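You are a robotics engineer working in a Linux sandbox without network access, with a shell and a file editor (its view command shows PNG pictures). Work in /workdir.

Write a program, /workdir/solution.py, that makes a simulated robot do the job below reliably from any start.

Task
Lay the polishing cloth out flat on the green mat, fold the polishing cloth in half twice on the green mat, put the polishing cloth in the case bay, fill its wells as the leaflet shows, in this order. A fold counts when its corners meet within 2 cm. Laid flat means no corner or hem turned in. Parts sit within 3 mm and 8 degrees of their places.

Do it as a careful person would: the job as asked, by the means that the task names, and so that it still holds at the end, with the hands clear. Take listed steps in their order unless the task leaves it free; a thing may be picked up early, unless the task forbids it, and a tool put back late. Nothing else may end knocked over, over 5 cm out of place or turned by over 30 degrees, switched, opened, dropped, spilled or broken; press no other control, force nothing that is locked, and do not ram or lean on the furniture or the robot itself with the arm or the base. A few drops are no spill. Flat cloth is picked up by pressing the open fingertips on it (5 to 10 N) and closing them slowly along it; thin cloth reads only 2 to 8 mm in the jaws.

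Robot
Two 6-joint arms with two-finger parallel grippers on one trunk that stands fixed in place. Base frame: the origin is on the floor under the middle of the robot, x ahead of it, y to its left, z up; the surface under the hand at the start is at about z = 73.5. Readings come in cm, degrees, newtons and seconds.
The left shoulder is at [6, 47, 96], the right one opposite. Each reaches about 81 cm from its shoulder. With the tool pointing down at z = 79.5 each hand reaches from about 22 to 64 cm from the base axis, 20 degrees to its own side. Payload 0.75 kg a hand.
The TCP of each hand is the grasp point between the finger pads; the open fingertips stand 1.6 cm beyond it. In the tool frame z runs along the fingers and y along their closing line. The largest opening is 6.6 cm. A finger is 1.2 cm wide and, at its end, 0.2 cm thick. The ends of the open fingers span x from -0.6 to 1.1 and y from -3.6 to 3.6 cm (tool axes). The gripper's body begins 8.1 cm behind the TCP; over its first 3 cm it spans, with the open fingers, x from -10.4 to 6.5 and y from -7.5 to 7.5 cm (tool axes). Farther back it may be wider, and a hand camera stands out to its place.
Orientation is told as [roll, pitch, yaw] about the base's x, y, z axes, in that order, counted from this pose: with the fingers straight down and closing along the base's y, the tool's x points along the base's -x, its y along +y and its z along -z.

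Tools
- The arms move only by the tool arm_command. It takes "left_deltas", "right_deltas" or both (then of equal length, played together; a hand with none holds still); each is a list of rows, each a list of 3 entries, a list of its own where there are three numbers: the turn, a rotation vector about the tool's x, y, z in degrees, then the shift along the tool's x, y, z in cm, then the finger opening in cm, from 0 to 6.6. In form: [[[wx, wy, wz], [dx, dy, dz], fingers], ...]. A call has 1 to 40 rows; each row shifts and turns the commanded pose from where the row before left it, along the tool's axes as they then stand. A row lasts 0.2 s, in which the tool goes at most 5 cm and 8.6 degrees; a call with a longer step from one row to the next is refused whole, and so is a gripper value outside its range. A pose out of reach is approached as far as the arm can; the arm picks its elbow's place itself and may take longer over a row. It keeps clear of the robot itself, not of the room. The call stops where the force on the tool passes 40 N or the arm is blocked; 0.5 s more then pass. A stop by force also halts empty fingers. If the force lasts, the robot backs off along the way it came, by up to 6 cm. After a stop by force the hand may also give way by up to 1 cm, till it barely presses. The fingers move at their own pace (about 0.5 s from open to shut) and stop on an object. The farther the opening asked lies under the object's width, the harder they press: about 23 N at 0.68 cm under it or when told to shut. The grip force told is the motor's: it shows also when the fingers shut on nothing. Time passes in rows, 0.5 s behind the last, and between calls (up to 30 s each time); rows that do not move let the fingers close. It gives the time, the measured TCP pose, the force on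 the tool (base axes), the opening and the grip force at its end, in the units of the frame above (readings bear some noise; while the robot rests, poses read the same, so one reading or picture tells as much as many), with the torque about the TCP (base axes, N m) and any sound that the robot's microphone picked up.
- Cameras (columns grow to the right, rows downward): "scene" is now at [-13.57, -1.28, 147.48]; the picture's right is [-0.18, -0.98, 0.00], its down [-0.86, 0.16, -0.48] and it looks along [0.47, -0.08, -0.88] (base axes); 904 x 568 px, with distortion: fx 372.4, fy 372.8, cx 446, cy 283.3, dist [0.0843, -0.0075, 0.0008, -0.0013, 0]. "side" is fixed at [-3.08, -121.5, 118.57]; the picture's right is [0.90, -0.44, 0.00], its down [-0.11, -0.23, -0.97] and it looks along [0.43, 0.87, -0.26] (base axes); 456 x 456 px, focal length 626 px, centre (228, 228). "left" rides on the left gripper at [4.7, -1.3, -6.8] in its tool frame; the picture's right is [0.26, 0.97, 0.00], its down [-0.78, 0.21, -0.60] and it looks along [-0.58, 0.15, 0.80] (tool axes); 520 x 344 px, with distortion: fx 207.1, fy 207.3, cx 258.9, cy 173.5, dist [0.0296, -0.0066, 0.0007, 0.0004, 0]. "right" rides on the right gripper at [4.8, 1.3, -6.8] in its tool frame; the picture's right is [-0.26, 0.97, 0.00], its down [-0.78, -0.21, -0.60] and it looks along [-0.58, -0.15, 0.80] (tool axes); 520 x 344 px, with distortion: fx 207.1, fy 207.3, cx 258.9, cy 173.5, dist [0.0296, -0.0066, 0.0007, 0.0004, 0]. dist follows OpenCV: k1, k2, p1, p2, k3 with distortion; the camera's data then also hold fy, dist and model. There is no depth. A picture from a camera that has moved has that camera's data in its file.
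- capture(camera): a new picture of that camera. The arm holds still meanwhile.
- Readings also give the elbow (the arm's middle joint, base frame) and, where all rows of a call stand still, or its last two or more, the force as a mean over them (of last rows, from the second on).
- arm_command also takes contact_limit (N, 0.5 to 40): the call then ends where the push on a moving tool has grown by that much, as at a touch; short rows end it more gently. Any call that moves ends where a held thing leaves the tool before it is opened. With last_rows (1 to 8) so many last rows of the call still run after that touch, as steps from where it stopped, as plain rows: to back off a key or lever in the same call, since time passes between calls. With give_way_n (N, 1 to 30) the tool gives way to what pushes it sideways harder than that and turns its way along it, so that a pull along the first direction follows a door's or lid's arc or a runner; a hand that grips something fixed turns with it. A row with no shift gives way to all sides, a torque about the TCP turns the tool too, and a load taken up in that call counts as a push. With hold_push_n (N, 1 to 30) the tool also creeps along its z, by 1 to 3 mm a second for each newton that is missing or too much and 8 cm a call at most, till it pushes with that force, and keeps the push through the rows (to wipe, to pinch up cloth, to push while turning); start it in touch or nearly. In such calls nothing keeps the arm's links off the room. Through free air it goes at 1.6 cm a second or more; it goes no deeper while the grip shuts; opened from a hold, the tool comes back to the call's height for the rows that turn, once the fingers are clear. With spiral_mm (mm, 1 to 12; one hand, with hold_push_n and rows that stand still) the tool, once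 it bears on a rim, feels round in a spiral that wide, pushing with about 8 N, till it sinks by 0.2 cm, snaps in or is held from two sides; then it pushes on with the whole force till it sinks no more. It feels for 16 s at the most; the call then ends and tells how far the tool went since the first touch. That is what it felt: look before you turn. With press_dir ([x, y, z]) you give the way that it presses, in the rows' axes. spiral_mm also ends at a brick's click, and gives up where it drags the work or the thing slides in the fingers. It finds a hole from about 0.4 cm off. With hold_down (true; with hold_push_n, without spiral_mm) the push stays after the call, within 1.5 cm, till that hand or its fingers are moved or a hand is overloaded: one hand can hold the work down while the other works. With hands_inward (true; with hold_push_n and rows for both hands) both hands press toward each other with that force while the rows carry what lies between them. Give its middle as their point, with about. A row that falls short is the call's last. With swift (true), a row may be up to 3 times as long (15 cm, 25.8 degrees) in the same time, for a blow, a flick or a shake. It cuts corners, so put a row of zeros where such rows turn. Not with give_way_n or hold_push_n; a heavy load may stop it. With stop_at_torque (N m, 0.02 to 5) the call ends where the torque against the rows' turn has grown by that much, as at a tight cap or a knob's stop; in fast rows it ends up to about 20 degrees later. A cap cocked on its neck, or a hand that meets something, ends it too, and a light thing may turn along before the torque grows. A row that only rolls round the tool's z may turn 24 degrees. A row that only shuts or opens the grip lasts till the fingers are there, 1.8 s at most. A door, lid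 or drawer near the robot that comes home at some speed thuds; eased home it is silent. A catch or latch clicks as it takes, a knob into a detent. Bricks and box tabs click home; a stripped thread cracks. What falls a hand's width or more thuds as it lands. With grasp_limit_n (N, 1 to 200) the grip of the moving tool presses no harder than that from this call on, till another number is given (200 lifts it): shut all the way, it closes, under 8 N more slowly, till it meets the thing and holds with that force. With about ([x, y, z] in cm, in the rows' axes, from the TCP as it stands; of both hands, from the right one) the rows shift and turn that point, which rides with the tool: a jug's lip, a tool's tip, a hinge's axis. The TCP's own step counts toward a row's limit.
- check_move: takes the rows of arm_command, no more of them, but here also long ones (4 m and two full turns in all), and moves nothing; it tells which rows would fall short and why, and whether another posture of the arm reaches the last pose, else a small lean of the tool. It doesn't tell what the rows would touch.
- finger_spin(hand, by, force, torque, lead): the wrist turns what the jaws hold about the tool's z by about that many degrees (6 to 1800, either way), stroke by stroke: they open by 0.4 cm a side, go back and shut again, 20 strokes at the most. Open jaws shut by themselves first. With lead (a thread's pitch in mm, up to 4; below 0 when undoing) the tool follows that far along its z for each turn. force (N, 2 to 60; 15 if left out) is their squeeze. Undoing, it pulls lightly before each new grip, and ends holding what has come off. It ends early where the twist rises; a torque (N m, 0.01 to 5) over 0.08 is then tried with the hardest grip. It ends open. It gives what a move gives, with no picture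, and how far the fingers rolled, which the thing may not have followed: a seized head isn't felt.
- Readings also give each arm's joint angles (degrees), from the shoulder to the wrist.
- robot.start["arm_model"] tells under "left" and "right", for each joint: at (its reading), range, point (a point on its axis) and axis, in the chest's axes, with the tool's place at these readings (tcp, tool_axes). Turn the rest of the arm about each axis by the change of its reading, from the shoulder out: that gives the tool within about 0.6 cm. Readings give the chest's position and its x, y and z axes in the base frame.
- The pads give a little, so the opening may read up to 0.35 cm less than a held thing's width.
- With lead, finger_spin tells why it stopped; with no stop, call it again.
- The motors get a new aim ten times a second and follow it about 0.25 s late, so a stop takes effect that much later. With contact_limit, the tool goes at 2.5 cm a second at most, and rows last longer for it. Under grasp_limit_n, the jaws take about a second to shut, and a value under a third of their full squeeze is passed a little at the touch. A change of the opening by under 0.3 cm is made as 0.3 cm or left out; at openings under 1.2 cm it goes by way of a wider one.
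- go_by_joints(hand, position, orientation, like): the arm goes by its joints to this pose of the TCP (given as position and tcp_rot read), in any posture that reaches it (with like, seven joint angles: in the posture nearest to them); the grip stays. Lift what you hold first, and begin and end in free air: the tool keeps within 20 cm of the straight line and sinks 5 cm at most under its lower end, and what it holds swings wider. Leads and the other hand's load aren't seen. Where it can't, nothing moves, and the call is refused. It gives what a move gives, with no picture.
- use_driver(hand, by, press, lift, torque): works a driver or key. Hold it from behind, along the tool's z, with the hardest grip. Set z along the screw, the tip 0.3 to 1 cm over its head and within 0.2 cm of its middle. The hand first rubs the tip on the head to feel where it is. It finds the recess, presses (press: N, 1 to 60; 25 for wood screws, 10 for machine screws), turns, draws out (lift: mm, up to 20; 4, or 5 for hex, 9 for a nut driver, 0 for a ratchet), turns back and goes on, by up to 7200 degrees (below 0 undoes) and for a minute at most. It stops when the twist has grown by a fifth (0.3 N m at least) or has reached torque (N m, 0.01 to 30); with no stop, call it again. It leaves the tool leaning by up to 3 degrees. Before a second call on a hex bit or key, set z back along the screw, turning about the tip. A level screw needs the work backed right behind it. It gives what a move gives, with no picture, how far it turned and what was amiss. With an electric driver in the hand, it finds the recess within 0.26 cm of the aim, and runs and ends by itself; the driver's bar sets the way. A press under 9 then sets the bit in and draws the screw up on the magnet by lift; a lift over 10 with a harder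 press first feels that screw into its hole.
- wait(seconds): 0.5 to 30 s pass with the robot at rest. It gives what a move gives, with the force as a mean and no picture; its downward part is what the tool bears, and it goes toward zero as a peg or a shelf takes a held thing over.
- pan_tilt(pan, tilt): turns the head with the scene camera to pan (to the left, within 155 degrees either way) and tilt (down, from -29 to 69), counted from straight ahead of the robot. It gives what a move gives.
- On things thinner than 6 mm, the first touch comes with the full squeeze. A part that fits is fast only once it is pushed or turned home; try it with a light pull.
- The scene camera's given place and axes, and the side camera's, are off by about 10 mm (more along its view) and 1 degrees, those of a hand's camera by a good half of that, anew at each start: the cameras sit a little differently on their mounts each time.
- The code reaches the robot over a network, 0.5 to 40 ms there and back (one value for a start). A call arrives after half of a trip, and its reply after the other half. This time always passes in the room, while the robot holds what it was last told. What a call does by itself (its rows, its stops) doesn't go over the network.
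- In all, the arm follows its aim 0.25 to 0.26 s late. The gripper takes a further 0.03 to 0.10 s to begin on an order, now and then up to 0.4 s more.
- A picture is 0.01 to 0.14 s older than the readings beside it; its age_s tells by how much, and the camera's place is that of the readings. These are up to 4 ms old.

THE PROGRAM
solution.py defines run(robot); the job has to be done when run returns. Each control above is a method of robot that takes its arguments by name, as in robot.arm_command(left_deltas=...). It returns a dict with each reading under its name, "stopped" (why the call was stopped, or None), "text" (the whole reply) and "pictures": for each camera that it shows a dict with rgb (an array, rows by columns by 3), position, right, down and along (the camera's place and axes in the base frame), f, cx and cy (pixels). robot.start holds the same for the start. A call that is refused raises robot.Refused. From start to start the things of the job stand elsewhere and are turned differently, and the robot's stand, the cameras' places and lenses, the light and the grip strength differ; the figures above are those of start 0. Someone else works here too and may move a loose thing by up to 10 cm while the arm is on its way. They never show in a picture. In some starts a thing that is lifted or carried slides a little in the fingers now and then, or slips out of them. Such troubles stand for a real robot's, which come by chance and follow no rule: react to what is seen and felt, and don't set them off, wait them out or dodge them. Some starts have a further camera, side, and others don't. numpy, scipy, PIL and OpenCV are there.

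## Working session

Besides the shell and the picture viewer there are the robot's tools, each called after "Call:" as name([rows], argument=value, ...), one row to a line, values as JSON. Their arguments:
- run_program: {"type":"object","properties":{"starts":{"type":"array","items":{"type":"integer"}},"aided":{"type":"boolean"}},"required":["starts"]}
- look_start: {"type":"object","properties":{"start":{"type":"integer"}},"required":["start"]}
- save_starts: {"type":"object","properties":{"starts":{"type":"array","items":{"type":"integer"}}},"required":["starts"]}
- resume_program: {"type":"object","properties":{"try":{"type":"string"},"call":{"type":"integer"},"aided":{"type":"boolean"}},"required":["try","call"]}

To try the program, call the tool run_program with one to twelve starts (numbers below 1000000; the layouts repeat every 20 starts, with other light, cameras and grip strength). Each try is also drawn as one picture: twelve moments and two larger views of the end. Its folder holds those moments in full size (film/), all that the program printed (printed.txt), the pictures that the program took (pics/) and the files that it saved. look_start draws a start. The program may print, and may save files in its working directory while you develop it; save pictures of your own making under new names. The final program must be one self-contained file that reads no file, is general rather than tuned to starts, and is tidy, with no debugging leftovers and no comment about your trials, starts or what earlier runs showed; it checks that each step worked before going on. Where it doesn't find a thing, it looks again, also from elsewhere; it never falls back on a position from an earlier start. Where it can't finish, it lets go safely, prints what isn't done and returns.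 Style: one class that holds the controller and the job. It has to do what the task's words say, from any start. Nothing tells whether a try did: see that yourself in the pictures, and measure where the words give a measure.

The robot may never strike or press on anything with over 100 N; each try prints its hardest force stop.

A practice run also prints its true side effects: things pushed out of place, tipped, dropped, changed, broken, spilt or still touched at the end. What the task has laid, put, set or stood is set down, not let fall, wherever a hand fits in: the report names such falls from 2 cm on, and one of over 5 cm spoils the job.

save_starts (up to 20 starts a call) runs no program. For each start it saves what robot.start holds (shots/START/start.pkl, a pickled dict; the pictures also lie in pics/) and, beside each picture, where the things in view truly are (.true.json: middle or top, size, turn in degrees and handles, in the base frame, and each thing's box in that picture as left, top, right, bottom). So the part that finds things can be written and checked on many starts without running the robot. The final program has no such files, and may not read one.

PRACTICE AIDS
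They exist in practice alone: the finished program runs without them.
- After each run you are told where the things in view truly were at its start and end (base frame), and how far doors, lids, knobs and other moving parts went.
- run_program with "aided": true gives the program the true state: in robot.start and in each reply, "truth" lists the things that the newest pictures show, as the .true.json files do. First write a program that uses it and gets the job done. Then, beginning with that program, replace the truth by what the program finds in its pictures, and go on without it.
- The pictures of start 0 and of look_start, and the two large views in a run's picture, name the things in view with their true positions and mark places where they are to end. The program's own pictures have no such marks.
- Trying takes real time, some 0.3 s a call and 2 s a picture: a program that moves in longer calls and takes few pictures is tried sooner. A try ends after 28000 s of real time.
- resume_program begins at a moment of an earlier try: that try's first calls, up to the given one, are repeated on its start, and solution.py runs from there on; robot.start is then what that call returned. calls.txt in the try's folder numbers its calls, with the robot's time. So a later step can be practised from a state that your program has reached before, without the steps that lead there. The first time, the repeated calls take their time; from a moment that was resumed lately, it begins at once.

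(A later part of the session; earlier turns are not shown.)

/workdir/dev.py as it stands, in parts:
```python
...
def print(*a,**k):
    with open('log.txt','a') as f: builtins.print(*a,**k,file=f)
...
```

```bash
cd /workdir; for d in runs/112_start*; do echo == $d; grep -a -E "TRUE|^R (p|both|var)|^held" $d/log.txt | cut -c1-170; done | head -150; sed -n '/def strip_spots/,/def take_fold/p' src_112/50_fold.py
```

```text
== runs/112_start720
R pull
TRUE strip [[-3.3, -11.3, 0.1], [-2.9, -11.3, 0.5], [-3.7, 17.8, 0.1], [-3.7, 18.4, 0.2]]
R var 0.6 0
R p 0.00 0.25
R p 0.10
R both False 0.10
held [[-0.6, 0.1, -2.2], [-0.2, 0.9, -0.6]]
R p 0.10
R both False 0.10
held [[0.0, 0.6, -2.7], [-0.4, 1.0, -0.5]]
R p 0.10
R both False 0.10
held [[0.8, 0.8, -2.6], [-0.1, 0.5, 0.1]]
TRUE end [[-4.5, -11.6, 0.1], [-4.7, -13.0, 0.6], [-4.8, 17.4, 0.2], [-4.2, 16.4, 0.1]]
== runs/112_start722
TRUE strip [[0.4, -11.0, 0.1], [0.6, -11.4, 0.7], [-0.3, 18.0, 0.1], [-0.4, 18.3, 0.6]]
R var 0.9 60
R p 0.16 0.00
R both True 0.16
held [[-0.4, 0.3, -0.1], [-0.7, 0.6, 0.2]]
R p 0.00
R both True 0.16
held [[-0.4, 0.2, -0.1], [-0.7, 0.5, 0.2]]
R p 0.30
R both True 0.16
held [[-0.4, 0.3, -0.1], [-0.7, 0.5, 0.2]]
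TRUE hung [[-0.1, -19.7, 17.0], [-0.4, -19.3, 17.0], [-3.8, -2.4, 0.1], [-4.1, -2.4, 0.6]] [  0.23 -19.68  17.5 ]
TRUE over [[-0.1, -6.4, 2.9], [-0.5, -6.5, 3.3], [-3.8, -2.4, 0.1], [-4.1, -2.4, 0.6]] [ 0.24 -6.77  2.87]
TRUE laid [[-0.9, -4.4, 0.7], [-1.2, -4.5, 1.1], [-3.8, -2.4, 0.1], [-4.1, -2.3, 0.3]] [-0.55 -4.7   0.68]
TRUE free [[0.3, -3.7, 1.3], [0.3, -2.0, 0.5], [-3.8, -2.4, 0.1], [-4.2, -2.3, 0.2]] [-0.47 -4.57  5.8 ]
TRUE end [[0.3, -3.7, 1.3], [0.3, -2.0, 0.5], [-3.8, -2.4, 0.1], [-4.2, -2.3, 0.2]]
== runs/112_start724
TRUE strip [[-3.5, -11.3, 0.1], [-3.3, -11.7, 0.5], [-3.7, 17.7, 0.1], [-3.7, 18.0, 0.2]]
R var 1.2 -60
R p 0.21 0.18
R both True 0.21
held [[0.4, -0.1, -0.0], [0.5, -0.2, 0.2]]
TRUE hung [[-3.8, -21.9, 18.4], [-3.7, -22.0, 18.5], [-4.4, -4.6, 0.1], [-4.2, -5.2, 0.2]] [ -4.12 -21.75  18.32]
TRUE end [[-6.0, -10.7, 2.1], [-5.1, -10.1, 3.1], [-4.4, -4.7, 0.1], [-4.2, -5.3, 0.2]]
TRUE bay [[-6.0, -10.7, 2.1], [-5.1, -10.1, 3.1], [-4.4, -4.7, 0.1], [-4.2, -5.3, 0.2]]
== runs/112_start726
R pull
TRUE strip [[-1.2, -11.2, 0.1], [-0.8, -11.5, 0.6], [-0.7, 17.9, 0.1], [-0.6, 18.2, 0.2]]
R var 0.9 0
R p 0.04 0.25
R both False 0.04
held [[-0.0, -0.2, -2.2], [-0.8, 1.1, -0.3]]
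R p 0.00
R p 0.00
R p 0.00
TRUE end [[-1.9, -11.8, 0.1], [-2.3, -12.4, 0.4], [-1.2, 17.8, 0.1], [-1.2, 17.1, 0.3]]
== runs/112_start727
TRUE strip [[-3.8, -11.3, 0.1], [-3.6, -11.9, 0.4], [-3.5, 17.8, 0.1], [-3.2, 17.8, 0.6]]
R var 0.6 60
R p 0.15 0.24
R both True 0.15
held [[-0.1, -0.2, 0.1], [-0.3, -0.0, 0.3]]
TRUE end [[-4.2, -10.6, 0.6], [-4.4, -11.1, 0.7], [-3.5, 16.9, 0.1], [-3.3, 16.0, 0.6]]
== runs/112_start730
TRUE strip [[0.3, -11.5, 0.1], [0.5, -12.0, 0.5], [0.4, 17.5, 0.1], [0.5, 17.6, 0.3]]
R var 0.9 -60
R p 0.12 0.25
R both False 0.12
held [[0.1, -0.5, -2.9], [0.2, 0.2, 0.4]]
R p 0.22
R both True 0.22
held [[0.2, 0.1, 0.2], [1.1, -1.3, 0.2]]
TRUE hung [[-2.1, -21.1, 19.1], [-1.3, -22.2, 20.1], [-0.4, -3.2, 0.1], [0.7, -6.3, 0.2]] [ -2.41 -21.33  18.95]
TRUE end [[-0.5, 11.0, 1.1], [-9.4, -14.0, 0.1], [3.9, 24.1, -0.1], [1.0, 11.6, 0.1]]
== runs/112_start731
R pull
R pull
== runs/112_start733
R pull
R pull
TRUE strip [[-3.0, -12.0, 0.1], [-3.0, -11.8, 0.8], [-3.7, 17.2, 0.1], [-3.7, 17.8, 0.2]]
R var 0.9 60
R p 0.15 0.23
R both True 0.15
held [[0.2, 0.4, 0.3], [0.2, 0.4, 0.2]]
TRUE hung [[-4.0, -11.7, 17.5], [-3.9, -11.7, 17.4], [-4.1, 8.1, 0.1], [-4.3, 8.3, 0.2]] [ -3.97 -12.01  17.22]
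TRUE over [[-5.0, 1.1, 3.5], [-5.0, 1.1, 3.4], [-4.2, 6.5, 0.1], [-4.4, 6.7, 0.2]] [-5.38  1.34  3.1 ]
TRUE laid [[-4.7, 5.6, 1.4], [-4.7, 5.7, 1.3], [-4.2, 6.5, 0.1], [-4.4, 6.7, 0.2]] [-5.01  5.95  0.99]
TRUE free [[-7.1, 8.9, 0.6], [-6.0, 10.1, 1.5], [-4.2, 6.5, 0.1], [-4.5, 6.8, 0.3]] [-4.23  7.27  6.19]
TRUE end [[-7.1, 8.9, 0.6], [-6.0, 10.1, 1.5], [-4.2, 6.5, 0.1], [-4.5, 6.8, 0.3]]
TRUE bay [[-6.3, 10.1, 1.3], [-5.6, 10.9, 0.2], [-4.2, 6.5, 0.1], [-4.7, 7.6, 0.1]]
== runs/112_start736
TRUE strip [[-3.4, -11.2, 0.1], [-3.2, -11.7, 0.6], [-4.0, 17.6, 0.1], [-4.0, 17.9, 0.2]]
R var 0.6 -60
R p 0.13 0.20
R both False 0.13
held [[-0.7, -1.2, -2.6], [-0.9, 0.1, -0.2]]
R p 0.17
R both False 0.17
held [[-1.1, -0.5, -2.9], [-0.8, -0.1, -0.3]]
R p 0.10
R both False 0.10
held [[-0.3, -1.3, -2.9], [-0.4, -0.6, 0.4]]
R p 0.13
R both False 0.13
held [[-0.5, -1.2, -2.9], [-0.6, -0.4, -0.0]]
TRUE end [[-4.1, -12.2, 0.1], [-4.1, -13.1, 0.7], [-4.8, 17.0, 0.1], [-3.7, 15.0, 0.1]]
== runs/112_start737
R pull
TRUE strip [[-1.0, -12.1, 0.1], [-0.9, -11.7, 0.3], [-1.5, 17.7, 0.4], [-1.4, 17.9, 0.8]]
R var 0.9 0
R p 0.22 0.00
R both True 0.22
held [[0.3, -0.4, 0.0], [0.0, -0.1, 1.3]]
R p 0.00
R both True 0.22
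held [[0.3, -0.5, 0.1], [0.0, -0.1, 1.3]]
R p 0.00
R both True 0.22
held [[0.3, -0.5, 0.1], [-0.0, -0.1, 1.3]]
R p 0.20
R both True 0.22
held [[0.3, -0.4, -0.0], [0.0, -0.1, 1.3]]
TRUE hung [[-1.3, -22.3, 17.3], [-1.6, -22.0, 18.5], [-1.3, -5.4, 0.4], [-1.4, -5.6, 0.8]] [ -1.56 -21.79  17.26]
TRUE over [[-2.5, -11.1, 3.1], [-2.4, -10.9, 4.3], [-1.3, -5.4, 0.4], [-1.4, -5.5, 0.8]] [ -2.43 -10.67   3.07]
TRUE end [[-0.8, -7.9, 2.6], [-2.2, -3.2, 0.3], [-1.3, -5.4, 0.2], [-1.3, -5.6, 0.6]]
TRUE bay [[-0.8, -7.9, 2.6], [-2.2, -3.2, 0.3], [-1.3, -5.4, 0.2], [-1.3, -5.6, 0.6]]
== runs/112_start738
TRUE strip [[-3.5, -11.3, 0.1], [-3.2, -11.8, 0.7], [-3.5, 17.7, 0.1], [-3.5, 18.0, 0.3]]
R var 1.2 60
R p 0.15 0.22
R both True 0.15
held [[0.4, -0.3, 0.1], [0.6, -0.5, 0.4]]
TRUE hung [[-4.0, -22.0, 18.1], [-3.8, -22.1, 18.5], [-3.0, -4.1, 0.1], [-2.8, -5.2, 0.4]] [ -4.23 -21.74  18.11]
TRUE over [[-3.9, -10.0, 4.0], [-3.8, -10.2, 4.3], [-3.0, -4.1, 0.1], [-2.8, -5.2, 0.4]] [-4.31 -9.73  3.96]
TRUE laid [[-3.6, -4.6, 0.9], [-3.5, -4.8, 1.2], [-3.0, -4.1, 0.1], [-2.8, -4.8, 0.4]] [-3.95 -4.36  0.82]
TRUE free [[-5.5, -2.2, 2.7], [-6.2, 3.3, 0.6], [-3.0, -4.1, 0.1], [-2.9, -4.7, 0.5]] [-1.46 -7.03  4.83]
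TRUE end [[-5.5, -2.2, 2.7], [-6.2, 3.3, 0.6], [-3.0, -4.1, 0.1], [-2.9, -4.7, 0.5]]
TRUE bay [[-6.1, 0.6, 0.5], [-6.1, 3.0, 0.5], [-3.0, -4.3, 0.1], [-3.0, -5.3, 0.4]]
== runs/112_start739
R pull
TRUE strip [[-2.8, -11.5, 0.1], [-2.5, -11.5, 0.6], [-3.2, 17.7, 0.1], [-3.2, 18.3, 0.2]]
R var 0.9 -60
R p 0.18 0.20
R both False 0.18
held [[-0.6, -2.3, -2.8], [0.4, -0.5, 0.8]]
R p 0.17
R both True 0.17
held [[-0.1, -0.0, 0.0], [0.3, -0.3, 0.8]]
TRUE hung [[-5.4, -21.9, 18.4], [-5.0, -22.3, 19.2], [-5.0, -4.7, 0.1], [-5.1, -5.2, 0.3]] [ -5.24 -21.81  18.45]
TRUE end [[-5.3, -9.5, 2.7], [-5.2, -10.2, 3.1], [-5.0, -4.7, 0.1], [-5.1, -5.2, 0.3]]
TRUE bay [[-5.3, -9.5, 2.7], [-5.2, -10.2, 3.1], [-5.0, -4.7, 0.1], [-5.1, -5.2, 0.3]]
    def strip_spots(self, hems, fold):
        """How to pinch the two corners at one end of the once folded cloth: (effort, the hand at the hems, {hand: spot}).

        The effort is endless where the hands do not get there together.
        """
        pairs = []
        for far, near in permutations(HANDS):
            firsts = [o for o in self.corner_options(far, hems, self.INSET, 0, (0, 8), 1.7) if o[0] < 42]
            seconds = self.corner_options(near, fold, INSET, 0, (0, 8, 16, 24, 32), 1.7) if firsts else []
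            reach = norm((at_height(hems["tip"], 0) + vec(0, self.mat[1] - 2 - hems["tip"][1], 0) - self.shoulder[far])[:2])
            pairs += [(2 * a[0] + b[0] / 2 + 8 * max(0, reach - 60), far, {far: a[1], near: b[1]}) for a, b in product(firsts, seconds)]
        pairs.sort(key=lambda pair: pair[0])
        return next((pair for pair in pairs if self.hands_apart(*pair[2].values()) > 2.2), (np.inf, None, None))

    INSET, TWIST, OVER = 0.9, 0, 0.0

    def take_sides(self, sight):
        """Pinch the flat cloth at the middles of its side hems; True if both hold."""
        middles = {h: (self.box_corner(sight, 45 * SIDE[h])["tip"] + self.box_corner(sight, 135 * SIDE[h])["tip"]) / 2
                   for h in HANDS}
        inward = {h: unit(middles[OTHER[h]] - middles[h]) for h in HANDS}
        for force in (15, 17):
            self.approach({h: (p + UP * 14, self.leaning(h, p + UP * 14, heading(inward[h]))) for h, p in middles.items()}, OPEN)
            spots = {}
            for h in middles:
                middle = self.edge_middle(self.look_placed(h), middles[h], inward[h])
                middle = middles[h] if middle is None else middle
                spots[h] = self.level_spot(h, middle + inward[h] * 1.2, heading(inward[h]) - 13, 0, 30)
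                self.grip_turn[h] = 0
            if None in spots.values():
                return False
            self.approach({h: (point + UP * 4, axes) for h, (point, axes) in spots.items()}, 4.8)
            if self.pinch(spots, force):
                return True
            middles = {h: middles[h] for h in HANDS if not self.holds(h)}
        return False

    def fold_once(self, sight):
        """Lift the flat cloth by the middles of its side hems and lay it down doubled; True if it was laid."""
        if not self.take_sides(sight):
            return False
        left, right = (self.pose(h)[0] for h in HANDS)
        span, centre, across = self.hand_gap(), (left + right) / 2, left - right

        def path(end, span):
            stations = self.ridge_path(end, 90, span, 180, 20)
            return stations[:-1] + [self.ridge_stations(end, 90, span, 1.0)]

        end = vec(max(self.mat[0] - 16.6, 32), self.mat[1] + 3, MAT_Z)
        if not self.carry([self.ridge_stations(centre, heading(across), span, z) for z in (8, 17)] + path(end, span)[:1], 1.7):
            return False
        span = self.draw_taut(lambda span: path(end, span)[0], span, span + 6, 1.9)
        if not (self.holds_all() and self.carry(path(end, span)[1:], 3.5)):
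            return False
        self.trace("laid", HANDS)
        self.let_go(*HANDS)
        return True

    def take_strip(self, sight):
        """Pinch both corners at the right end of the once folded cloth; gives the hand at the hems, or None.

        Only close to their tips does a pinch take both hems, and the opening tells whether it has.
        """
        hems, fold = (self.box_corner(sight, way) for way in (-45, -135))
        _, far, spots = self.strip_spots(hems, fold)
        if far is None:
            return None
        corners, insets = {far: hems, OTHER[far]: fold}, {far: self.INSET, OTHER[far]: INSET}
        self.trace("R far %s %s" % (far[0], ["%.0f/%.0f" % (yaw_of(a), lean_of(a)) for _, a in spots.values()]), [])
        for _ in range(4):
            self.approach({h: (spots[h][0] + UP * 4.5, spots[h][1]) for h in corners}, OPEN)
            for h in corners:
                corners[h] = self.corner_from_hand(h, corners[h]) or corners[h]
                spots[h] = at_height(corners[h]["tip"] + toward(corners[h]["yaw"]) * insets[h], MAT_Z), spots[h][1]
            self.seen_corners = corners
            self.approach({h: (spots[h][0] + UP * 4, spots[h][1]) for h in corners}, 4.6)
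            self.pinch({h: spots[h] for h in corners}, 14, 0.25)
            if self.holds(far) and not self.holds_both(far):
                self.move(far, spots[far][0] + UP * 0.8, step=1)
                self.let_go(far, opening=3.6)
                insets[far] = max(0.4, insets[far] - 0.3)
            corners = {h: corners[h] for h in corners if not self.holds(h)}
            if not corners:
                return far
        return None

    def holds_both(self, hand):
        return self.reading[hand + "_opening"] > 0.22

    def tail_corners(self, camera, told):
        """The corners that a camera shows near those told as {hand: corner}; the told ones where it shows none."""
        found = {}
        for h, corner in told.items():
            def unlike(other):
                return norm((other["tip"] - corner["tip"]) * vec(1, 0.5, 0)) / 3 + abs(wrap(other["yaw"] - corner["yaw"])) / 40

            outline = self.cloth_outline(camera, corner["tip"])
            found[h] = min(self.corners_of(outline) if outline else [], key=unlike, default=corner)
            found[h] = found[h] if unlike(found[h]) < 1.5 else corner
            self.trace("tail %s %s %s %.1f a%.0f b%.1f" % (camera["name"], h, found[h]["tip"] - self.mat, unlike(found[h]), found[h].get("angle", 0), found[h].get("blunt", 0)), [])
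        return found

    def fold_again(self, sight):
        """Lift the right end of the once folded cloth, draw the rest within reach and lay that end on the other."""
        far = self.take_strip(sight)
        if far is None:
            return False
        near, held = OTHER[far], {h: self.station(h) for h in HANDS}
        inward, insets = {far: -135, near: -45}, {far: self.INSET, near: INSET}
        left = toward(90)

        def stations(points, back, height, twists):
            return {h: (at_height(points[h] - left * back, MAT_Z + height), held[h][1] + twists[h], held[h][2] * (h == near)) for h in HANDS}

        def effort(y, twists):
            points = {h: vec(held[h][0][0], y - 0.7, 0) for h in HANDS}
            poses = {h: (s[0], self.leaning(h, s[0] - UP, *s[1:])) for h, s in stations(points, 0, 1, twists).items()}
            if any(axes is None for _, axes in poses.values()) or self.hands_apart(*poses.values()) < 1.5:
                return np.inf
            return (lean_of(poses[far][1]) + max(0, lean_of(poses[near][1]) - 32) * 2 + 6 * max(0, self.mat[1] - 1 - y) + (y - self.mat[1]) / 2
                    + abs(twists[far] - self.TWIST) + abs(twists[near] + self.TWIST) / 5)

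        twists = [{far: a, near: b} for a in (-90, -60, -30, 0, 30, 60, 90) if abs(a - self.TWIST) < 61 for b in (-90, -45, 0, 45)]
        tail, twists = min(product(self.mat[1] + np.arange(-3, 12, 2), twists), key=lambda option: effort(*option))
        self.trace("R tail %.0f twists %s %s effort %.0f" % (tail - self.mat[1], twists[far], twists[near], effort(tail, twists)), [])
        points, unturned = {h: vec(held[h][0][0], tail, 0) for h in HANDS}, dict.fromkeys(HANDS, 0)
        lifted = {h: (point + UP * 9 + left * 2, yaw, lean) for h, (point, yaw, lean) in held.items()}
        if not (self.carry([lifted, stations(points, 19, 19, unturned)], 2) and self.holds_all()):
            return False
        told = {h: {"tip": at_height(points[h] - toward(inward[h]) * vec(1, 0, 0) * insets[h], MAT_Z), "yaw": inward[h]} for h in HANDS}
        corners = self.tail_corners(self.look("scene"), told)
        self.peek("hung")
        extra = corners[far]["tip"][1] - tail
        if extra > 1:
            self.carry([stations(points, 19 + extra, 19, unturned)], 1.5)
            corners = self.tail_corners(self.look("scene"), told)
        points = {h: corners[h]["tip"] + toward(inward[h]) * insets[h] + left * self.OVER for h in HANDS}
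        half = {h: twist / 2 for h, twist in twists.items()}
        if not (self.carry([stations(points, 15, 13, half), stations(points, 9, 7, twists), stations(points, 5, 4.2, twists)], 2) and self.holds_all()):
            return False
        self.grip({h: [0] for h in HANDS})
        corners.update(self.tail_corners(self.look_placed(far), {far: corners[far]}))
        self.peek("over")
        points = {h: corners[h]["tip"] + toward(inward[h]) * insets[h] + left * self.OVER for h in HANDS}
        if not self.carry([stations(points, 2, 2.2, twists)], 1.5):
            return False
        for back, height in ((0.8, 1.6), (0, 1.2), (0, 0.9)):
            self.steer({h: (point, self.leaning(h, point, yaw, lean)) for h, (point, yaw, lean) in stations(points, back, height, twists).items()})
        self.trace("laid off %s" % [(self.pose(h)[0] - points[h]).round(2) for h in (far, near)], HANDS)
        self.peek("laid")
        self.let_go(*HANDS, opening=2.4)
        self.peek("free")
        return True

    def take_fold(self, sight, bite):
```

```bash
cd /workdir; cat src/45_flat.py; cat tmp/p3.py
```

```text
    # ----------------------------------------------------- laying it out flat

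    def laying_line(self):
        """The y at which to lay the cloth, and the x up to which the hands then reach its far corners."""
        def rated(y):
            spot = self.corner_spot("right", {"tip": vec(self.mat[0] - 15.5, y - 15.5, MAT_Z), "yaw": 45}, INSET)
            x = self.farthest_hem(y)
            return (abs(y - self.mat[1]) + 4 * max(0, self.mat[0] + 12.5 - x)
                    + (20 if spot is None else abs(wrap(yaw_of(spot[1]) - 45, 180)) / 10)), y, x

        self.line = self.line or min(map(rated, self.mat[1] + np.arange(-2.4, 2.5, 0.8)))[1:]
        return self.line

    def farthest_hem(self, y):
        """The x up to which both hands can stroke out the far corners of a cloth whose middle is at y."""
        for x in self.mat[0] + np.arange(13, -2, -0.5):
            points = {h: vec(x - 0.9, y + SIDE[h] * (CLOTH / 2 - 0.9), MAT_Z) for h in HANDS}
            if all(self.stroke_between(h, point, point) for h, point in points.items()):
                break
        return x

    def square_corners(self, sight):
        """The corners of a cloth that lies about square: far left, near left, near right, far right."""
        return [self.box_corner(sight, way) for way in (45, 135, 225, 315)]

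    def is_flat(self, sight, lenience=0):
        corners = self.square_corners(sight)
        tips = np.array([c["tip"] for c in corners])
        hems = norm(tips - np.roll(tips, 1, 0))
        self.trace("flat? area %.0f hems %s angles %s blunt %s over %.1f" % (sight["area"], hems.round(1), np.round([c["angle"] for c in corners]), np.round([c["blunt"] for c in corners], 1), self.overhang(sight)), [])
        return (sight["area"] > 862 - 15 * lenience and hems.min() > 28.5 - lenience / 2
                and all(60 < c["angle"] < 105 and c["blunt"] < 0.8 + lenience / 4 for c in corners)
                and self.overhang(sight) < 0.6 + lenience and abs(wrap(heading(tips[0] - tips[1]))) < 15)

    def is_nearly_flat(self, sight, pulled):
        """Whether pulling the far corners would do: they lie a little short, or the whole cloth lies too near."""
        corners = self.square_corners(sight)
        tips = np.array([c["tip"] for c in corners])
        hanging = tips[:, 0] < self.mat[0] - TABLE_EDGE + 1.5
        if hanging.any() and sight["area"] > max(600, 0.74 * np.prod(sight["sides"])):
            return True
        return (sight["area"] > (0.85 * np.prod(sight["sides"]) if hanging.any() else 740)
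                and norm(tips - np.roll(tips, 1, 0))[[0, 2]].min() > 24.5
                and tips[[0, 3], 0].min() > min(self.mat[0] + 3.5, self.laying_line()[1] - 5)
                and all(hanging[i] or self.corner_doubt(corners[i]) < 1.5 for i in (1, 2))
                and all(self.own_doubt(c) < 2.5 and not (pulled and c["angle"] > 105) for c in corners[::3]))

    def held_doubts(self, corner):
        """The doubts with which this corner was taken, if a hand has just let go of it."""
        return [doubt for point, doubt in self.let_go_at if norm((corner["tip"] - point)[:2]) < 3.2]

    def tries_at(self, corner):
        return sum(norm(corner["tip"] - tip) < 1.5 for tip in self.tried)

    def own_doubt(self, corner):
        """Like corner_doubt, but a good corner stays trusted however the fingers have bent it."""
        return min([self.corner_doubt(corner), 4] + [max(doubt, 0.9) for doubt in self.held_doubts(corner)])

    def drawing_goal(self):
        return vec(np.clip(self.mat[0] - 13, 34, 39), np.clip(self.mat[1] - 12, -5, 4), MAT_Z)

    def drag(self, hand, lift):
        """Bring the held corner down at the drawing goal, so that the cloth trails behind it.

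        With lift, the cloth is first hung up and taken out over the mat.
        """
        goal = self.drawing_goal()
        if lift:
            point, yaw, _ = self.station(hand)
            run = self.on_mat(11, TABLE_END - 3) - goal if hand == "left" else vec(17, 14, 0)
            height = 36 if hand == "left" else 42
            tops = [goal + UP * height + run * share for share in np.arange(1, 0, -0.1)]
            top = next((p for p in tops if self.leaning(hand, p + toward(45) * 2, yaw, 30) is not None), tops[-1])
            self.carry([{hand: (at_height(point, MAT_Z + height), yaw, 0)}, {hand: (top, yaw, 30)}])
        back = heading(self.aim(hand)[0] - goal)
        self.carry([{hand: self.held_station(hand, at_height(goal + toward(back) * gap, z), back)}
                    for gap, z in ((6, MAT_Z + 3), (2.5, MAT_Z + 0.8), (0, MAT_Z + 0.3))])
        self.trace("dragged", [hand])

    def draw_out(self, sight):
        """Draw the cloth across the mat by one corner, which straightens the hems that meet there.

        Best is a corner that points at the goal from afar, since the rest then stays behind and opens out.
        """
        goal = self.drawing_goal()

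        def must_lift(hand, corner):
            way = corner["tip"] - goal
            return hand == "right" or norm(way) < 12 or abs(wrap(heading(way) - corner["yaw"])) > 110

        def cost(option):
            hand, c = option
            place = 5 if must_lift(hand, c) else max(0, (c["tip"] - goal) @ vec(1, 0.8, 0) - 14) / 6
            return min(self.corner_doubt(c), 4) + (hand == "right") + 3 * self.tries_at(c) + place

        options = [(h, c) for c in sight["corners"] for h in HANDS if self.corner_spot(h, c, INSET)]
        if not options or self.surface(sight["outline"].mean(0)) == FLOOR_Z:
            return self.open_square(sight)
        hand, corner = min(options, key=cost)
        self.trace("draw out %s" % (corner["tip"] - self.mat), [])
        if self.take_corners({hand: corner}):
            self.drag(hand, must_lift(hand, corner))

    def hem_to_take(self, sight, wish, weight):
        """The two corners that look most like the ends of one hem: (cost, corners, way); or None.

        The way is 1 where the cloth lies ahead of that hem and -1 where behind; one against the wish costs weight.
        """
        options = []
        for left, right in permutations(sight["corners"], 2):
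            hem = left["tip"] - right["tip"]
            if norm(hem) < 16 or abs(wrap(heading(hem) - 90)) > 75:
                continue
            line = right["tip"] + hem * np.linspace(0.1, 0.9, 9)[:, None]
            astray = norm(line[:, None] - sight["outline"]).min(1).max()
            way = -np.sign(np.cross(hem, sight["outline"].mean(0) - right["tip"])[2])
            cost = (sum(self.own_doubt(c) + 2 * self.tries_at(c) for c in (left, right)) + astray / 4
                    + max((28.5 - norm(hem)) / 3, min((norm(hem) - 29.5) * 1.2, 5), 0) + weight * (way != wish)
                    + 1.5 * (not self.held_doubts(left) + self.held_doubts(right)))
            options.append((cost, {"left": left, "right": right}, way))
        options.sort(key=lambda option: option[0])
        return next((option for option in options if self.corner_spots(option[1], TIP_INSET)), None)

    def hem_stations(self, x, y, height, span, way, least=0):
        """Both hands on a hem that lies across at x, with the cloth toward way (1 ahead, -1 behind).

        A span wider than a hem reaches out to the left, away from the parts.
        """
        y += max(0, span - CLOTH) / 2
        return {h: self.held_station(h, vec(x, y + SIDE[h] * span / 2, MAT_Z + height), -SIDE[h] * (90 - 45 * way),
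                                     least) for h in HANDS}

    def laying_path(self, span, way):
        """The stations that lay the cloth down from its hanging height, trailing toward way; or None.

        Trailing behind, it is let down beside the table and drawn up over the edge, which smooths it. Trailing
        ahead, it is swung out and drawn a long way, which unrolls whatever is turned under.
        """
        (y, farthest), height, x = self.laying_line(), CLOTH + 4 + 1.5 * way, self.mat[0]
        far, brink = min(x + 10.5, farthest - 2), x - TABLE_EDGE - 4
        nearest = next(at for at in np.arange(TRUNK_X + 1, x, 0.5)
                       if all(self.leaning(h, vec(at - 0.5, y + SIDE[h] * 14, MAT_Z + 1)) is not None for h in HANDS))
        for short in np.arange(0, 15, 0.5):
            if way < 0:
                steps = ((x - 14, height, 25), (brink, height, 10), (brink, 20, 0), (brink + 12, 10, 0),
                         (far - short - 9, 3.5, 0), (far - short + 0.3, 1.8, 0), (far - short, 0.3, 0))
            else:
                out = x + 15 - short
                near = max(nearest, brink + 6.5 - 2 * max(0, short - 1.5))
                steps = ((out - 12, height, 25), (out, height, 25), (out - 10, 26, 20), (near + 8, 10, 0),
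                         (near + 2, 4, 0), (near, 1.2, 0))
            path = [self.hem_stations(at, y, z, span, way, lean) for at, z, lean in steps]
            if self.ways_along(path[:2], 1) and self.ways_along(path[-2:], 1) and self.ways_along(path, 2):
                return path
        return None

    def lay_out(self, corners, way):
        """Hang the cloth from two corners and lay it down trailing toward way; gives the way it was laid, or 0.

        Where they prove not to be the ends of a hem, it is drawn over the table's edge to bare true corners.
        """
        path = self.take_corners(corners, TIP_INSET) and self.laying_path(CLOTH - 1, way)
        if not path:
            return 0
        x, y, height = (path[0]["left"][0] + path[0]["right"][0]) / 2 - UP * (MAT_Z - 0.5)
        lifted = {h: (point + UP * 4, yaw, lean) for h, (point, yaw, lean) in zip(HANDS, map(self.station, HANDS))}
        gap = min(self.hand_gap() - 0.5, 25.5)
        if not (self.carry([lifted, self.hem_stations(x, y, CLOTH - 7, min(gap, 24), way, 25)], 3.5)
                and self.carry([self.hem_stations(x, y, height, gap, way, 25)], 1.4)):
            return 0
        span = self.draw_taut(lambda span: self.hem_stations(x, y, height, span, way, 25), gap + 1, 41.5, 3.45 + 0.35 * way)
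        self.trace("hang %.1f way %d" % (span, way), HANDS)
        way = way if 25 < span < 31.5 else -1
        path = self.holds_all() and self.laying_path(span + 0.8, way)
        legs = path and (((path[:3], 3), (path[3:], 2.2)) if way < 0 else ((path[:1], 1), (path[1:3], 4.6), (path[3:], 2.2)))
        if not (legs and all(self.carry(*leg) and self.holds_all() for leg in legs)):
            return 0
        self.trace("laid", HANDS)
        self.let_go(*HANDS, opening=3.6)
        return way

    def stroke_between(self, hand, start, end):
        """How the shut fingertips can stroke the mat from start to end: (start, axes, end); or None."""
        far = max(start, end, key=lambda p: norm(p - self.shoulder[hand])) - UP * 1.2
        out = self.bearing(hand, far)
        for change in sorted(range(-90, 91, 30), key=abs):
            leaning = [turn(toward(out - 90) * lean) @ tool_axes(out + change) for lean in range(0, 47, 3)]
            leaning = [axes for axes in leaning if self.reaches(hand, far, axes, 1.5)]
            axes = next((axes for margin in (4, 2.5, 1.5) for axes in leaning if self.reaches(hand, far, axes, margin)), None)
            if axes is not None and min(self.clearance(p, axes, 0) for p in (start, end)) > 0.8:
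                return start + UP * (0.1 + 0.49 * np.sin(np.radians(lean_of(axes)))), axes, end
        return None

    def corner_stroke(self, hand, corner, near, goal):
        """The stroke (start, axes, end) that brings a far corner to goal; None if there is none.

        Where the corner is out of reach, the fingertips push it ahead from a place on the side hem toward near.
        """
        inward = toward(-135 * SIDE[hand]) * 1.3
        for back, short in [(0, 0), (0, 0.4), (0, 0.8)] + [(back, 0.4) for back in np.arange(1.5, 20, 1.5)]:
            aside = vec(0, -SIDE[hand] * min(back / 10, 0.7), 0)
            start = inward + aside + unit(near - corner["tip"]) * back if back else toward(corner["yaw"]) * 1.3
            stroke = self.stroke_between(hand, at_height(corner["tip"] + start, MAT_Z),
                                         goal + inward + aside - vec(back + short, 0, 0))
            if stroke is not None:
                return stroke
        return None

    def stroke(self, plan):
        """Press the shut fingertips on the cloth and slide them along {hand: (start, axes, end)}."""
        self.approach({h: (point + UP * 4.5, axes) for h, (point, axes, _) in plan.items()}, 0)
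        self.touch_down({h: plan[h][:2] for h in plan})
        self.correct_touch({h: plan[h][:2] for h in plan}, 0.45)
        self.slide({h: plan[h][2] for h in plan})
        self.lift_off(*plan)

    def stroke_corners(self, corners, stroke_for):
        """Look closely at {hand: corner}, then stroke each as stroke_for(hand, corner) plans it."""
        plan = {h: stroke_for(h, corners[h]) for h in HANDS}
        if None in plan.values():
            return
        self.approach({h: (point + UP * 6, axes) for h, (point, axes, _) in plan.items()}, OPEN)
        corners = {h: self.corner_from_hand(h, corners[h]) for h in HANDS}
        if None not in corners.values():
            plan = {h: stroke_for(h, corners[h]) or plan[h] for h in HANDS}
            self.trace("strokes %s" % [((p - self.mat)[:2].round(1), (e - self.mat)[:2].round(1)) for p, _, e in plan.values()], [])
            self.stroke(plan)

    def pull_corners(self, sight):
        """Stroke the far corners out to where they belong, which draws the whole cloth onto the mat.

        Where that is out of reach, corners that have just been let go are first smoothed as far as the hands get.
        """
        far_left, near_left, near_right, far_right = self.square_corners(sight)
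        near = {"left": near_left["tip"], "right": near_right["tip"]}
        middle = vec(np.clip(max(tip[0] for tip in near.values()) + CLOTH + 0.2, self.mat[0] + 12.4, self.mat[0] + 17),
                     np.clip((near["left"] + near["right"])[1] / 2, self.mat[1] - 2.4, self.mat[1] + 2), MAT_Z)
        if self.held_doubts(far_right) and self.laying_line()[1] < self.mat[0] + 12:
            middle[:2] = self.laying_line()[::-1]
        self.let_go_at = []
        corners = {h: dict(corner, tip=min(sight["outline"], key=lambda p: norm(p - corner["tip"])))
                   for h, corner in zip(HANDS, (far_left, far_right))}
        self.stroke_corners(corners, lambda h, corner: self.corner_stroke(
            h, corner, near[h], middle + vec(0, SIDE[h] * (CLOTH / 2 + 0.1), 0)))

    def is_rucked(self, sight):
        """Whether the far corners have been pushed far enough, but the near ones have followed too far."""
        tips = np.array([corner["tip"] for corner in self.square_corners(sight)]) - self.mat
        return (self.laying_line()[1] < self.mat[0] + 12 and tips[::3, 0].min() > 11
                and norm(tips[::3] - tips[1:3]).min() < CLOTH - 1.4)

    def draw_back(self, sight):
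        """Stroke the near corners back, which takes the ruck out."""
        far_left, near_left, near_right, far_right = self.square_corners(sight)
        goals = {"left": far_left["tip"] - vec(CLOTH, 0, 0), "right": far_right["tip"] - vec(CLOTH, 0, 0)}
        self.stroke_corners({"left": near_left, "right": near_right}, lambda h, corner: self.stroke_between(
            h, *(at_height(tip + toward(-45 * SIDE[h]) * 1.8, MAT_Z) for tip in (corner["tip"], goals[h]))))

    def spread_sides(self, sight):
        """Stroke the side hems apart a little behind the far corners, which opens the pleats left by the fingers."""
        far_left, near_left, near_right, far_right = (corner["tip"] for corner in self.square_corners(sight))
        across = unit(near_left - near_right)

        def strokes(edges):
            plan = {}
            for h, edge in edges.items():
                start = at_height(edge - across * SIDE[h] * 1.3, MAT_Z)
                end = start + across * (((near_left + near_right) / 2 - start) @ across + SIDE[h] * (CLOTH / 2 - 0.9))
                plan[h] = self.stroke_between(h, start, end)
            return None if None in plan.values() else plan

        places = [{"left": far_left + unit(near_left - far_left) * back, "right": far_right + unit(near_right - far_right) * back}
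                  for back in (6, 7.5, 4.5, 9, 11)]
        edges = next(filter(strokes, places), None)
        if edges is None:
            return
        self.approach({h: (point + UP * 6, axes) for h, (point, axes, _) in strokes(edges).items()}, OPEN)
        found = {h: self.edge_near(self.look_placed(h), edges[h], -across * SIDE[h]) for h in HANDS}
        if all(edge is not None for edge in found.values()):
            plan = strokes(found) or strokes(edges)
            if plan:
                self.trace("spread %s" % [((p - self.mat)[:2].round(1), (e - self.mat)[:2].round(1)) for p, _, e in plan.values()], [])
                self.stroke(plan)

    def open_strip(self, sight):
        """Stroke a once folded cloth's upper corners back and lay it out by the lower ones; gives as lay_out does."""
        corners = {h: self.box_corner(sight, self.slant() - 90 + 45 * SIDE[h]) for h in HANDS}
        plan = {h: self.stroke_between(h, *(at_height(corners[h]["tip"] + toward(self.slant() + 90 + 45 * SIDE[h]) * inset, MAT_Z)
                                            for inset in (3, 6.8))) for h in HANDS}
        if None not in plan.values():
            self.stroke(plan)
        return self.lay_out(corners, -1)

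    def open_square(self, sight):
        """Hang a twice folded cloth up, best by the top layer of its open corner, and draw it out."""
        corners = sorted((self.box_corner(sight, self.fold_heading + way) for way in (135, 225, 45, 315)), key=self.tries_at)
        for corner, inset, hand in product(corners, (2.3, 3.5, 5, 8, 11), HANDS):
            if all(self.corner_spot(hand, corner, inset + more) for more in (0, 0.8)):
                if self.take_corners({hand: corner}, inset):
                    self.drag(hand, True)
                return

    def unfold(self, sight):
        """Open a cloth that lies folded; gives the way that it was laid out, or 0."""
        laid = 0
        if sight["area"] < 330:
            self.open_square(sight)
        elif sight["sides"][0] < 19.5 and np.ptp(sight["outline"] @ toward(self.slant() - 90)) < 21:
            laid = self.open_strip(sight)
        self.put_down()
        return laid

    def smooth(self, laid, lenience):
        """Stroke the cloth for as long as it is nearly flat and gains by it; gives (the last sight, whether to stop there)."""
        scores, pulls = [], 0
        while True:
            sight = self.see_cloth()
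            if sight is None or self.is_flat(sight, min(lenience + max(0, pulls - 1) / 2, 1.5)):
                return sight, True
            scores.append(sight["area"] - 15 * max(0, self.overhang(sight)))
            if sum(np.diff(scores) < 8) > 2 or len(scores) > 8 or not self.is_nearly_flat(sight, pulls):
                return sight, False
            if laid and min(c["angle"] for c in self.square_corners(sight)[::3]) < 77:
                laid = 0
                self.spread_sides(sight)
            elif self.is_rucked(sight):
                self.draw_back(sight)
            else:
                pulls += 1
                self.pull_corners(sight)

    def lay_flat(self, laid):
        """Lay the cloth out till it is seen to lie flat on the mat; gives that sight, or None.

        laid is the way that it has just been laid out, or 0.
        """
        ways = [laid]
        for attempt in range(LAYINGS):
            sight, over = self.smooth(ways[-1], attempt // 4 / 2)
            if over:
                return sight
            hem = self.hem_to_take(sight, -ways[-1] or -1, 6 if ways[-1] else 2)
            self.trace("hem %s" % (hem and (round(hem[0], 1), hem[2]),), [])
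            if hem and hem[0] < (13 if self.tried else 2.5) and ways[-2:] != [hem[2]] * 2:
                ways.append(self.lay_out(*hem[1:]))
            else:
                ways.append(0)
                self.draw_out(sight)
            self.put_down()
        return None
import sys; sys.path.insert(0,'/workdir')
import mock
from mock import *
from multiprocessing import Pool
seen=pickle.load(open('/workdir/tmp/seen.pkl','rb'))
def one(L):
    s=mock_job(seen[L],[1]); s.trace=lambda *a:None; out=[]; stat={}; plays=[]
    s.corner_from_hand=lambda h,c:c; s.tail_corners=lambda cam,told:told; s.layer_left=lambda c:False; s.look_placed=s.look=lambda h:None
    play,carry=s.play,s.carry
    def pl(rows,**o):
        ap=[]; plays.append(ap)
        for r in rows:
            P={h:(s.true_pose(h,r[h][0]+r[h][1]@TIP,r[h][1]) if h in r else s.pose(h)) for h in HANDS}
            stat['apart']=min(stat.get('apart',99),s.hands_apart(*P.values())); stat['clear']=min(stat.get('clear',99),*[s.clearance(*P[h],3) for h in HANDS])
            ap.append(s.hands_apart(*P.values()))
            for h in HANDS: stat['lean'+h[0]]=max(stat.get('lean'+h[0],0),lean_of(P[h][1])); stat['yaw'+h[0]]=max(stat.get('yaw'+h[0],0),abs(wrap(yaw_of(P[h][1])-s.bearing(h,P[h][0]))))
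        return play(rows,**o)
    s.play=pl
    def sides(sight):
        s.approach({h:s.level_spot(h,s.mat+vec(-1,13.8*SIDE[h],0),-90*SIDE[h]-13,0,30) for h in HANDS},0); return True
    s.take_sides=sides; lg=s.let_go; at=[]
    def let_go(*a,**k): at.append([s.pose(h) for h in HANDS]); lg(*a,**k)
    s.let_go=let_go
    r=s.fold_once(None); out.append('F1 %s '%r+' '.join('%s %.0f'%kv for kv in stat.items())); stat.clear(); s.park(); stat.clear(); plays.clear()
    if not r: return L,out
    phi=s.slant(); a,b=toward(phi),toward(phi-90); end=(at[0][0][0]+at[0][1][0])/2; F=at_height(end-15*a-1.7*b,MAT_Z); H=F+15*b
    s.box_corner=lambda sight,way:{'tip':F if abs(wrap(way-phi-135))<1 else H,'yaw':way+180}
    r=s.fold_again(None); out.append('H %s F2 %s '%((H-s.mat)[:2].round(),r)+' '.join('%s %.1f'%kv for kv in stat.items()))
    if r:
        p=at[-1][1][0]; out.append('end %s %s'%((p-s.mat)[:2].round(),['%.0f/%.0f'%(yaw_of(x),lean_of(x)) for _,x in at[-1]]))
        m=p+vec(14.3,6.6,0); sp=s.level_spot('right',m-vec(.7,0,0),90,0,10); out.append('stow %s'%(sp and '%.0f/%.0f'%(yaw_of(sp[1]),lean_of(sp[1]))))
    out.append('; '.join('%d: %.1f@%d/%d'%(i,min(a),np.argmin(a),len(a)) for i,a in enumerate(plays) if a and min(a)<1.5))
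    return L,[str(s.mat[:2].round())]+out
with Pool(2) as p:
    for L,o in p.map(one,[int(a) for a in sys.argv[1:]] or sorted(seen)): print('L%-2d'%L,' | '.join(o))
```

```bash
cd /workdir; python3 - <<'E'
from PIL import Image, ImageDraw
import glob
fs=[]
for r in sorted(glob.glob('runs/113_start*')):
    f=sorted(glob.glob(r+'/side_hung*.png'))
    if f: fs.append((r[-3:],f[0]))
print(fs, Image.open(fs[0][1]).size)
W=480
m=Image.new('RGB',(W*4,W*((len(fs)+3)//4)))
for i,(n,f) in enumerate(fs):
    im=Image.open(f).resize((W,W),Image.LANCZOS); ImageDraw.Draw(im).text((5,5),n,fill=(255,255,0)); m.paste(im,(i%4*W,i//4*W))
m.save('tmp/m.png')
E
```

```text
[('740', 'runs/113_start740/side_hung5.png'), ('742', 'runs/113_start742/side_hung5.png'), ('744', 'runs/113_start744/side_hung5.png'), ('746', 'runs/113_start746/side_hung5.png'), ('747', 'runs/113_start747/side_hung5.png'), ('750', 'runs/113_start750/side_hung5.png'), ('751', 'runs/113_start751/side_hung11.png'), ('753', 'runs/113_start753/side_hung11.png'), ('756', 'runs/113_start756/side_hung5.png'), ('757', 'runs/113_start757/side_hung6.png'), ('758', 'runs/113_start758/side_hung10.png'), ('759', 'runs/113_start759/side_hung5.png')] (456, 456)
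```

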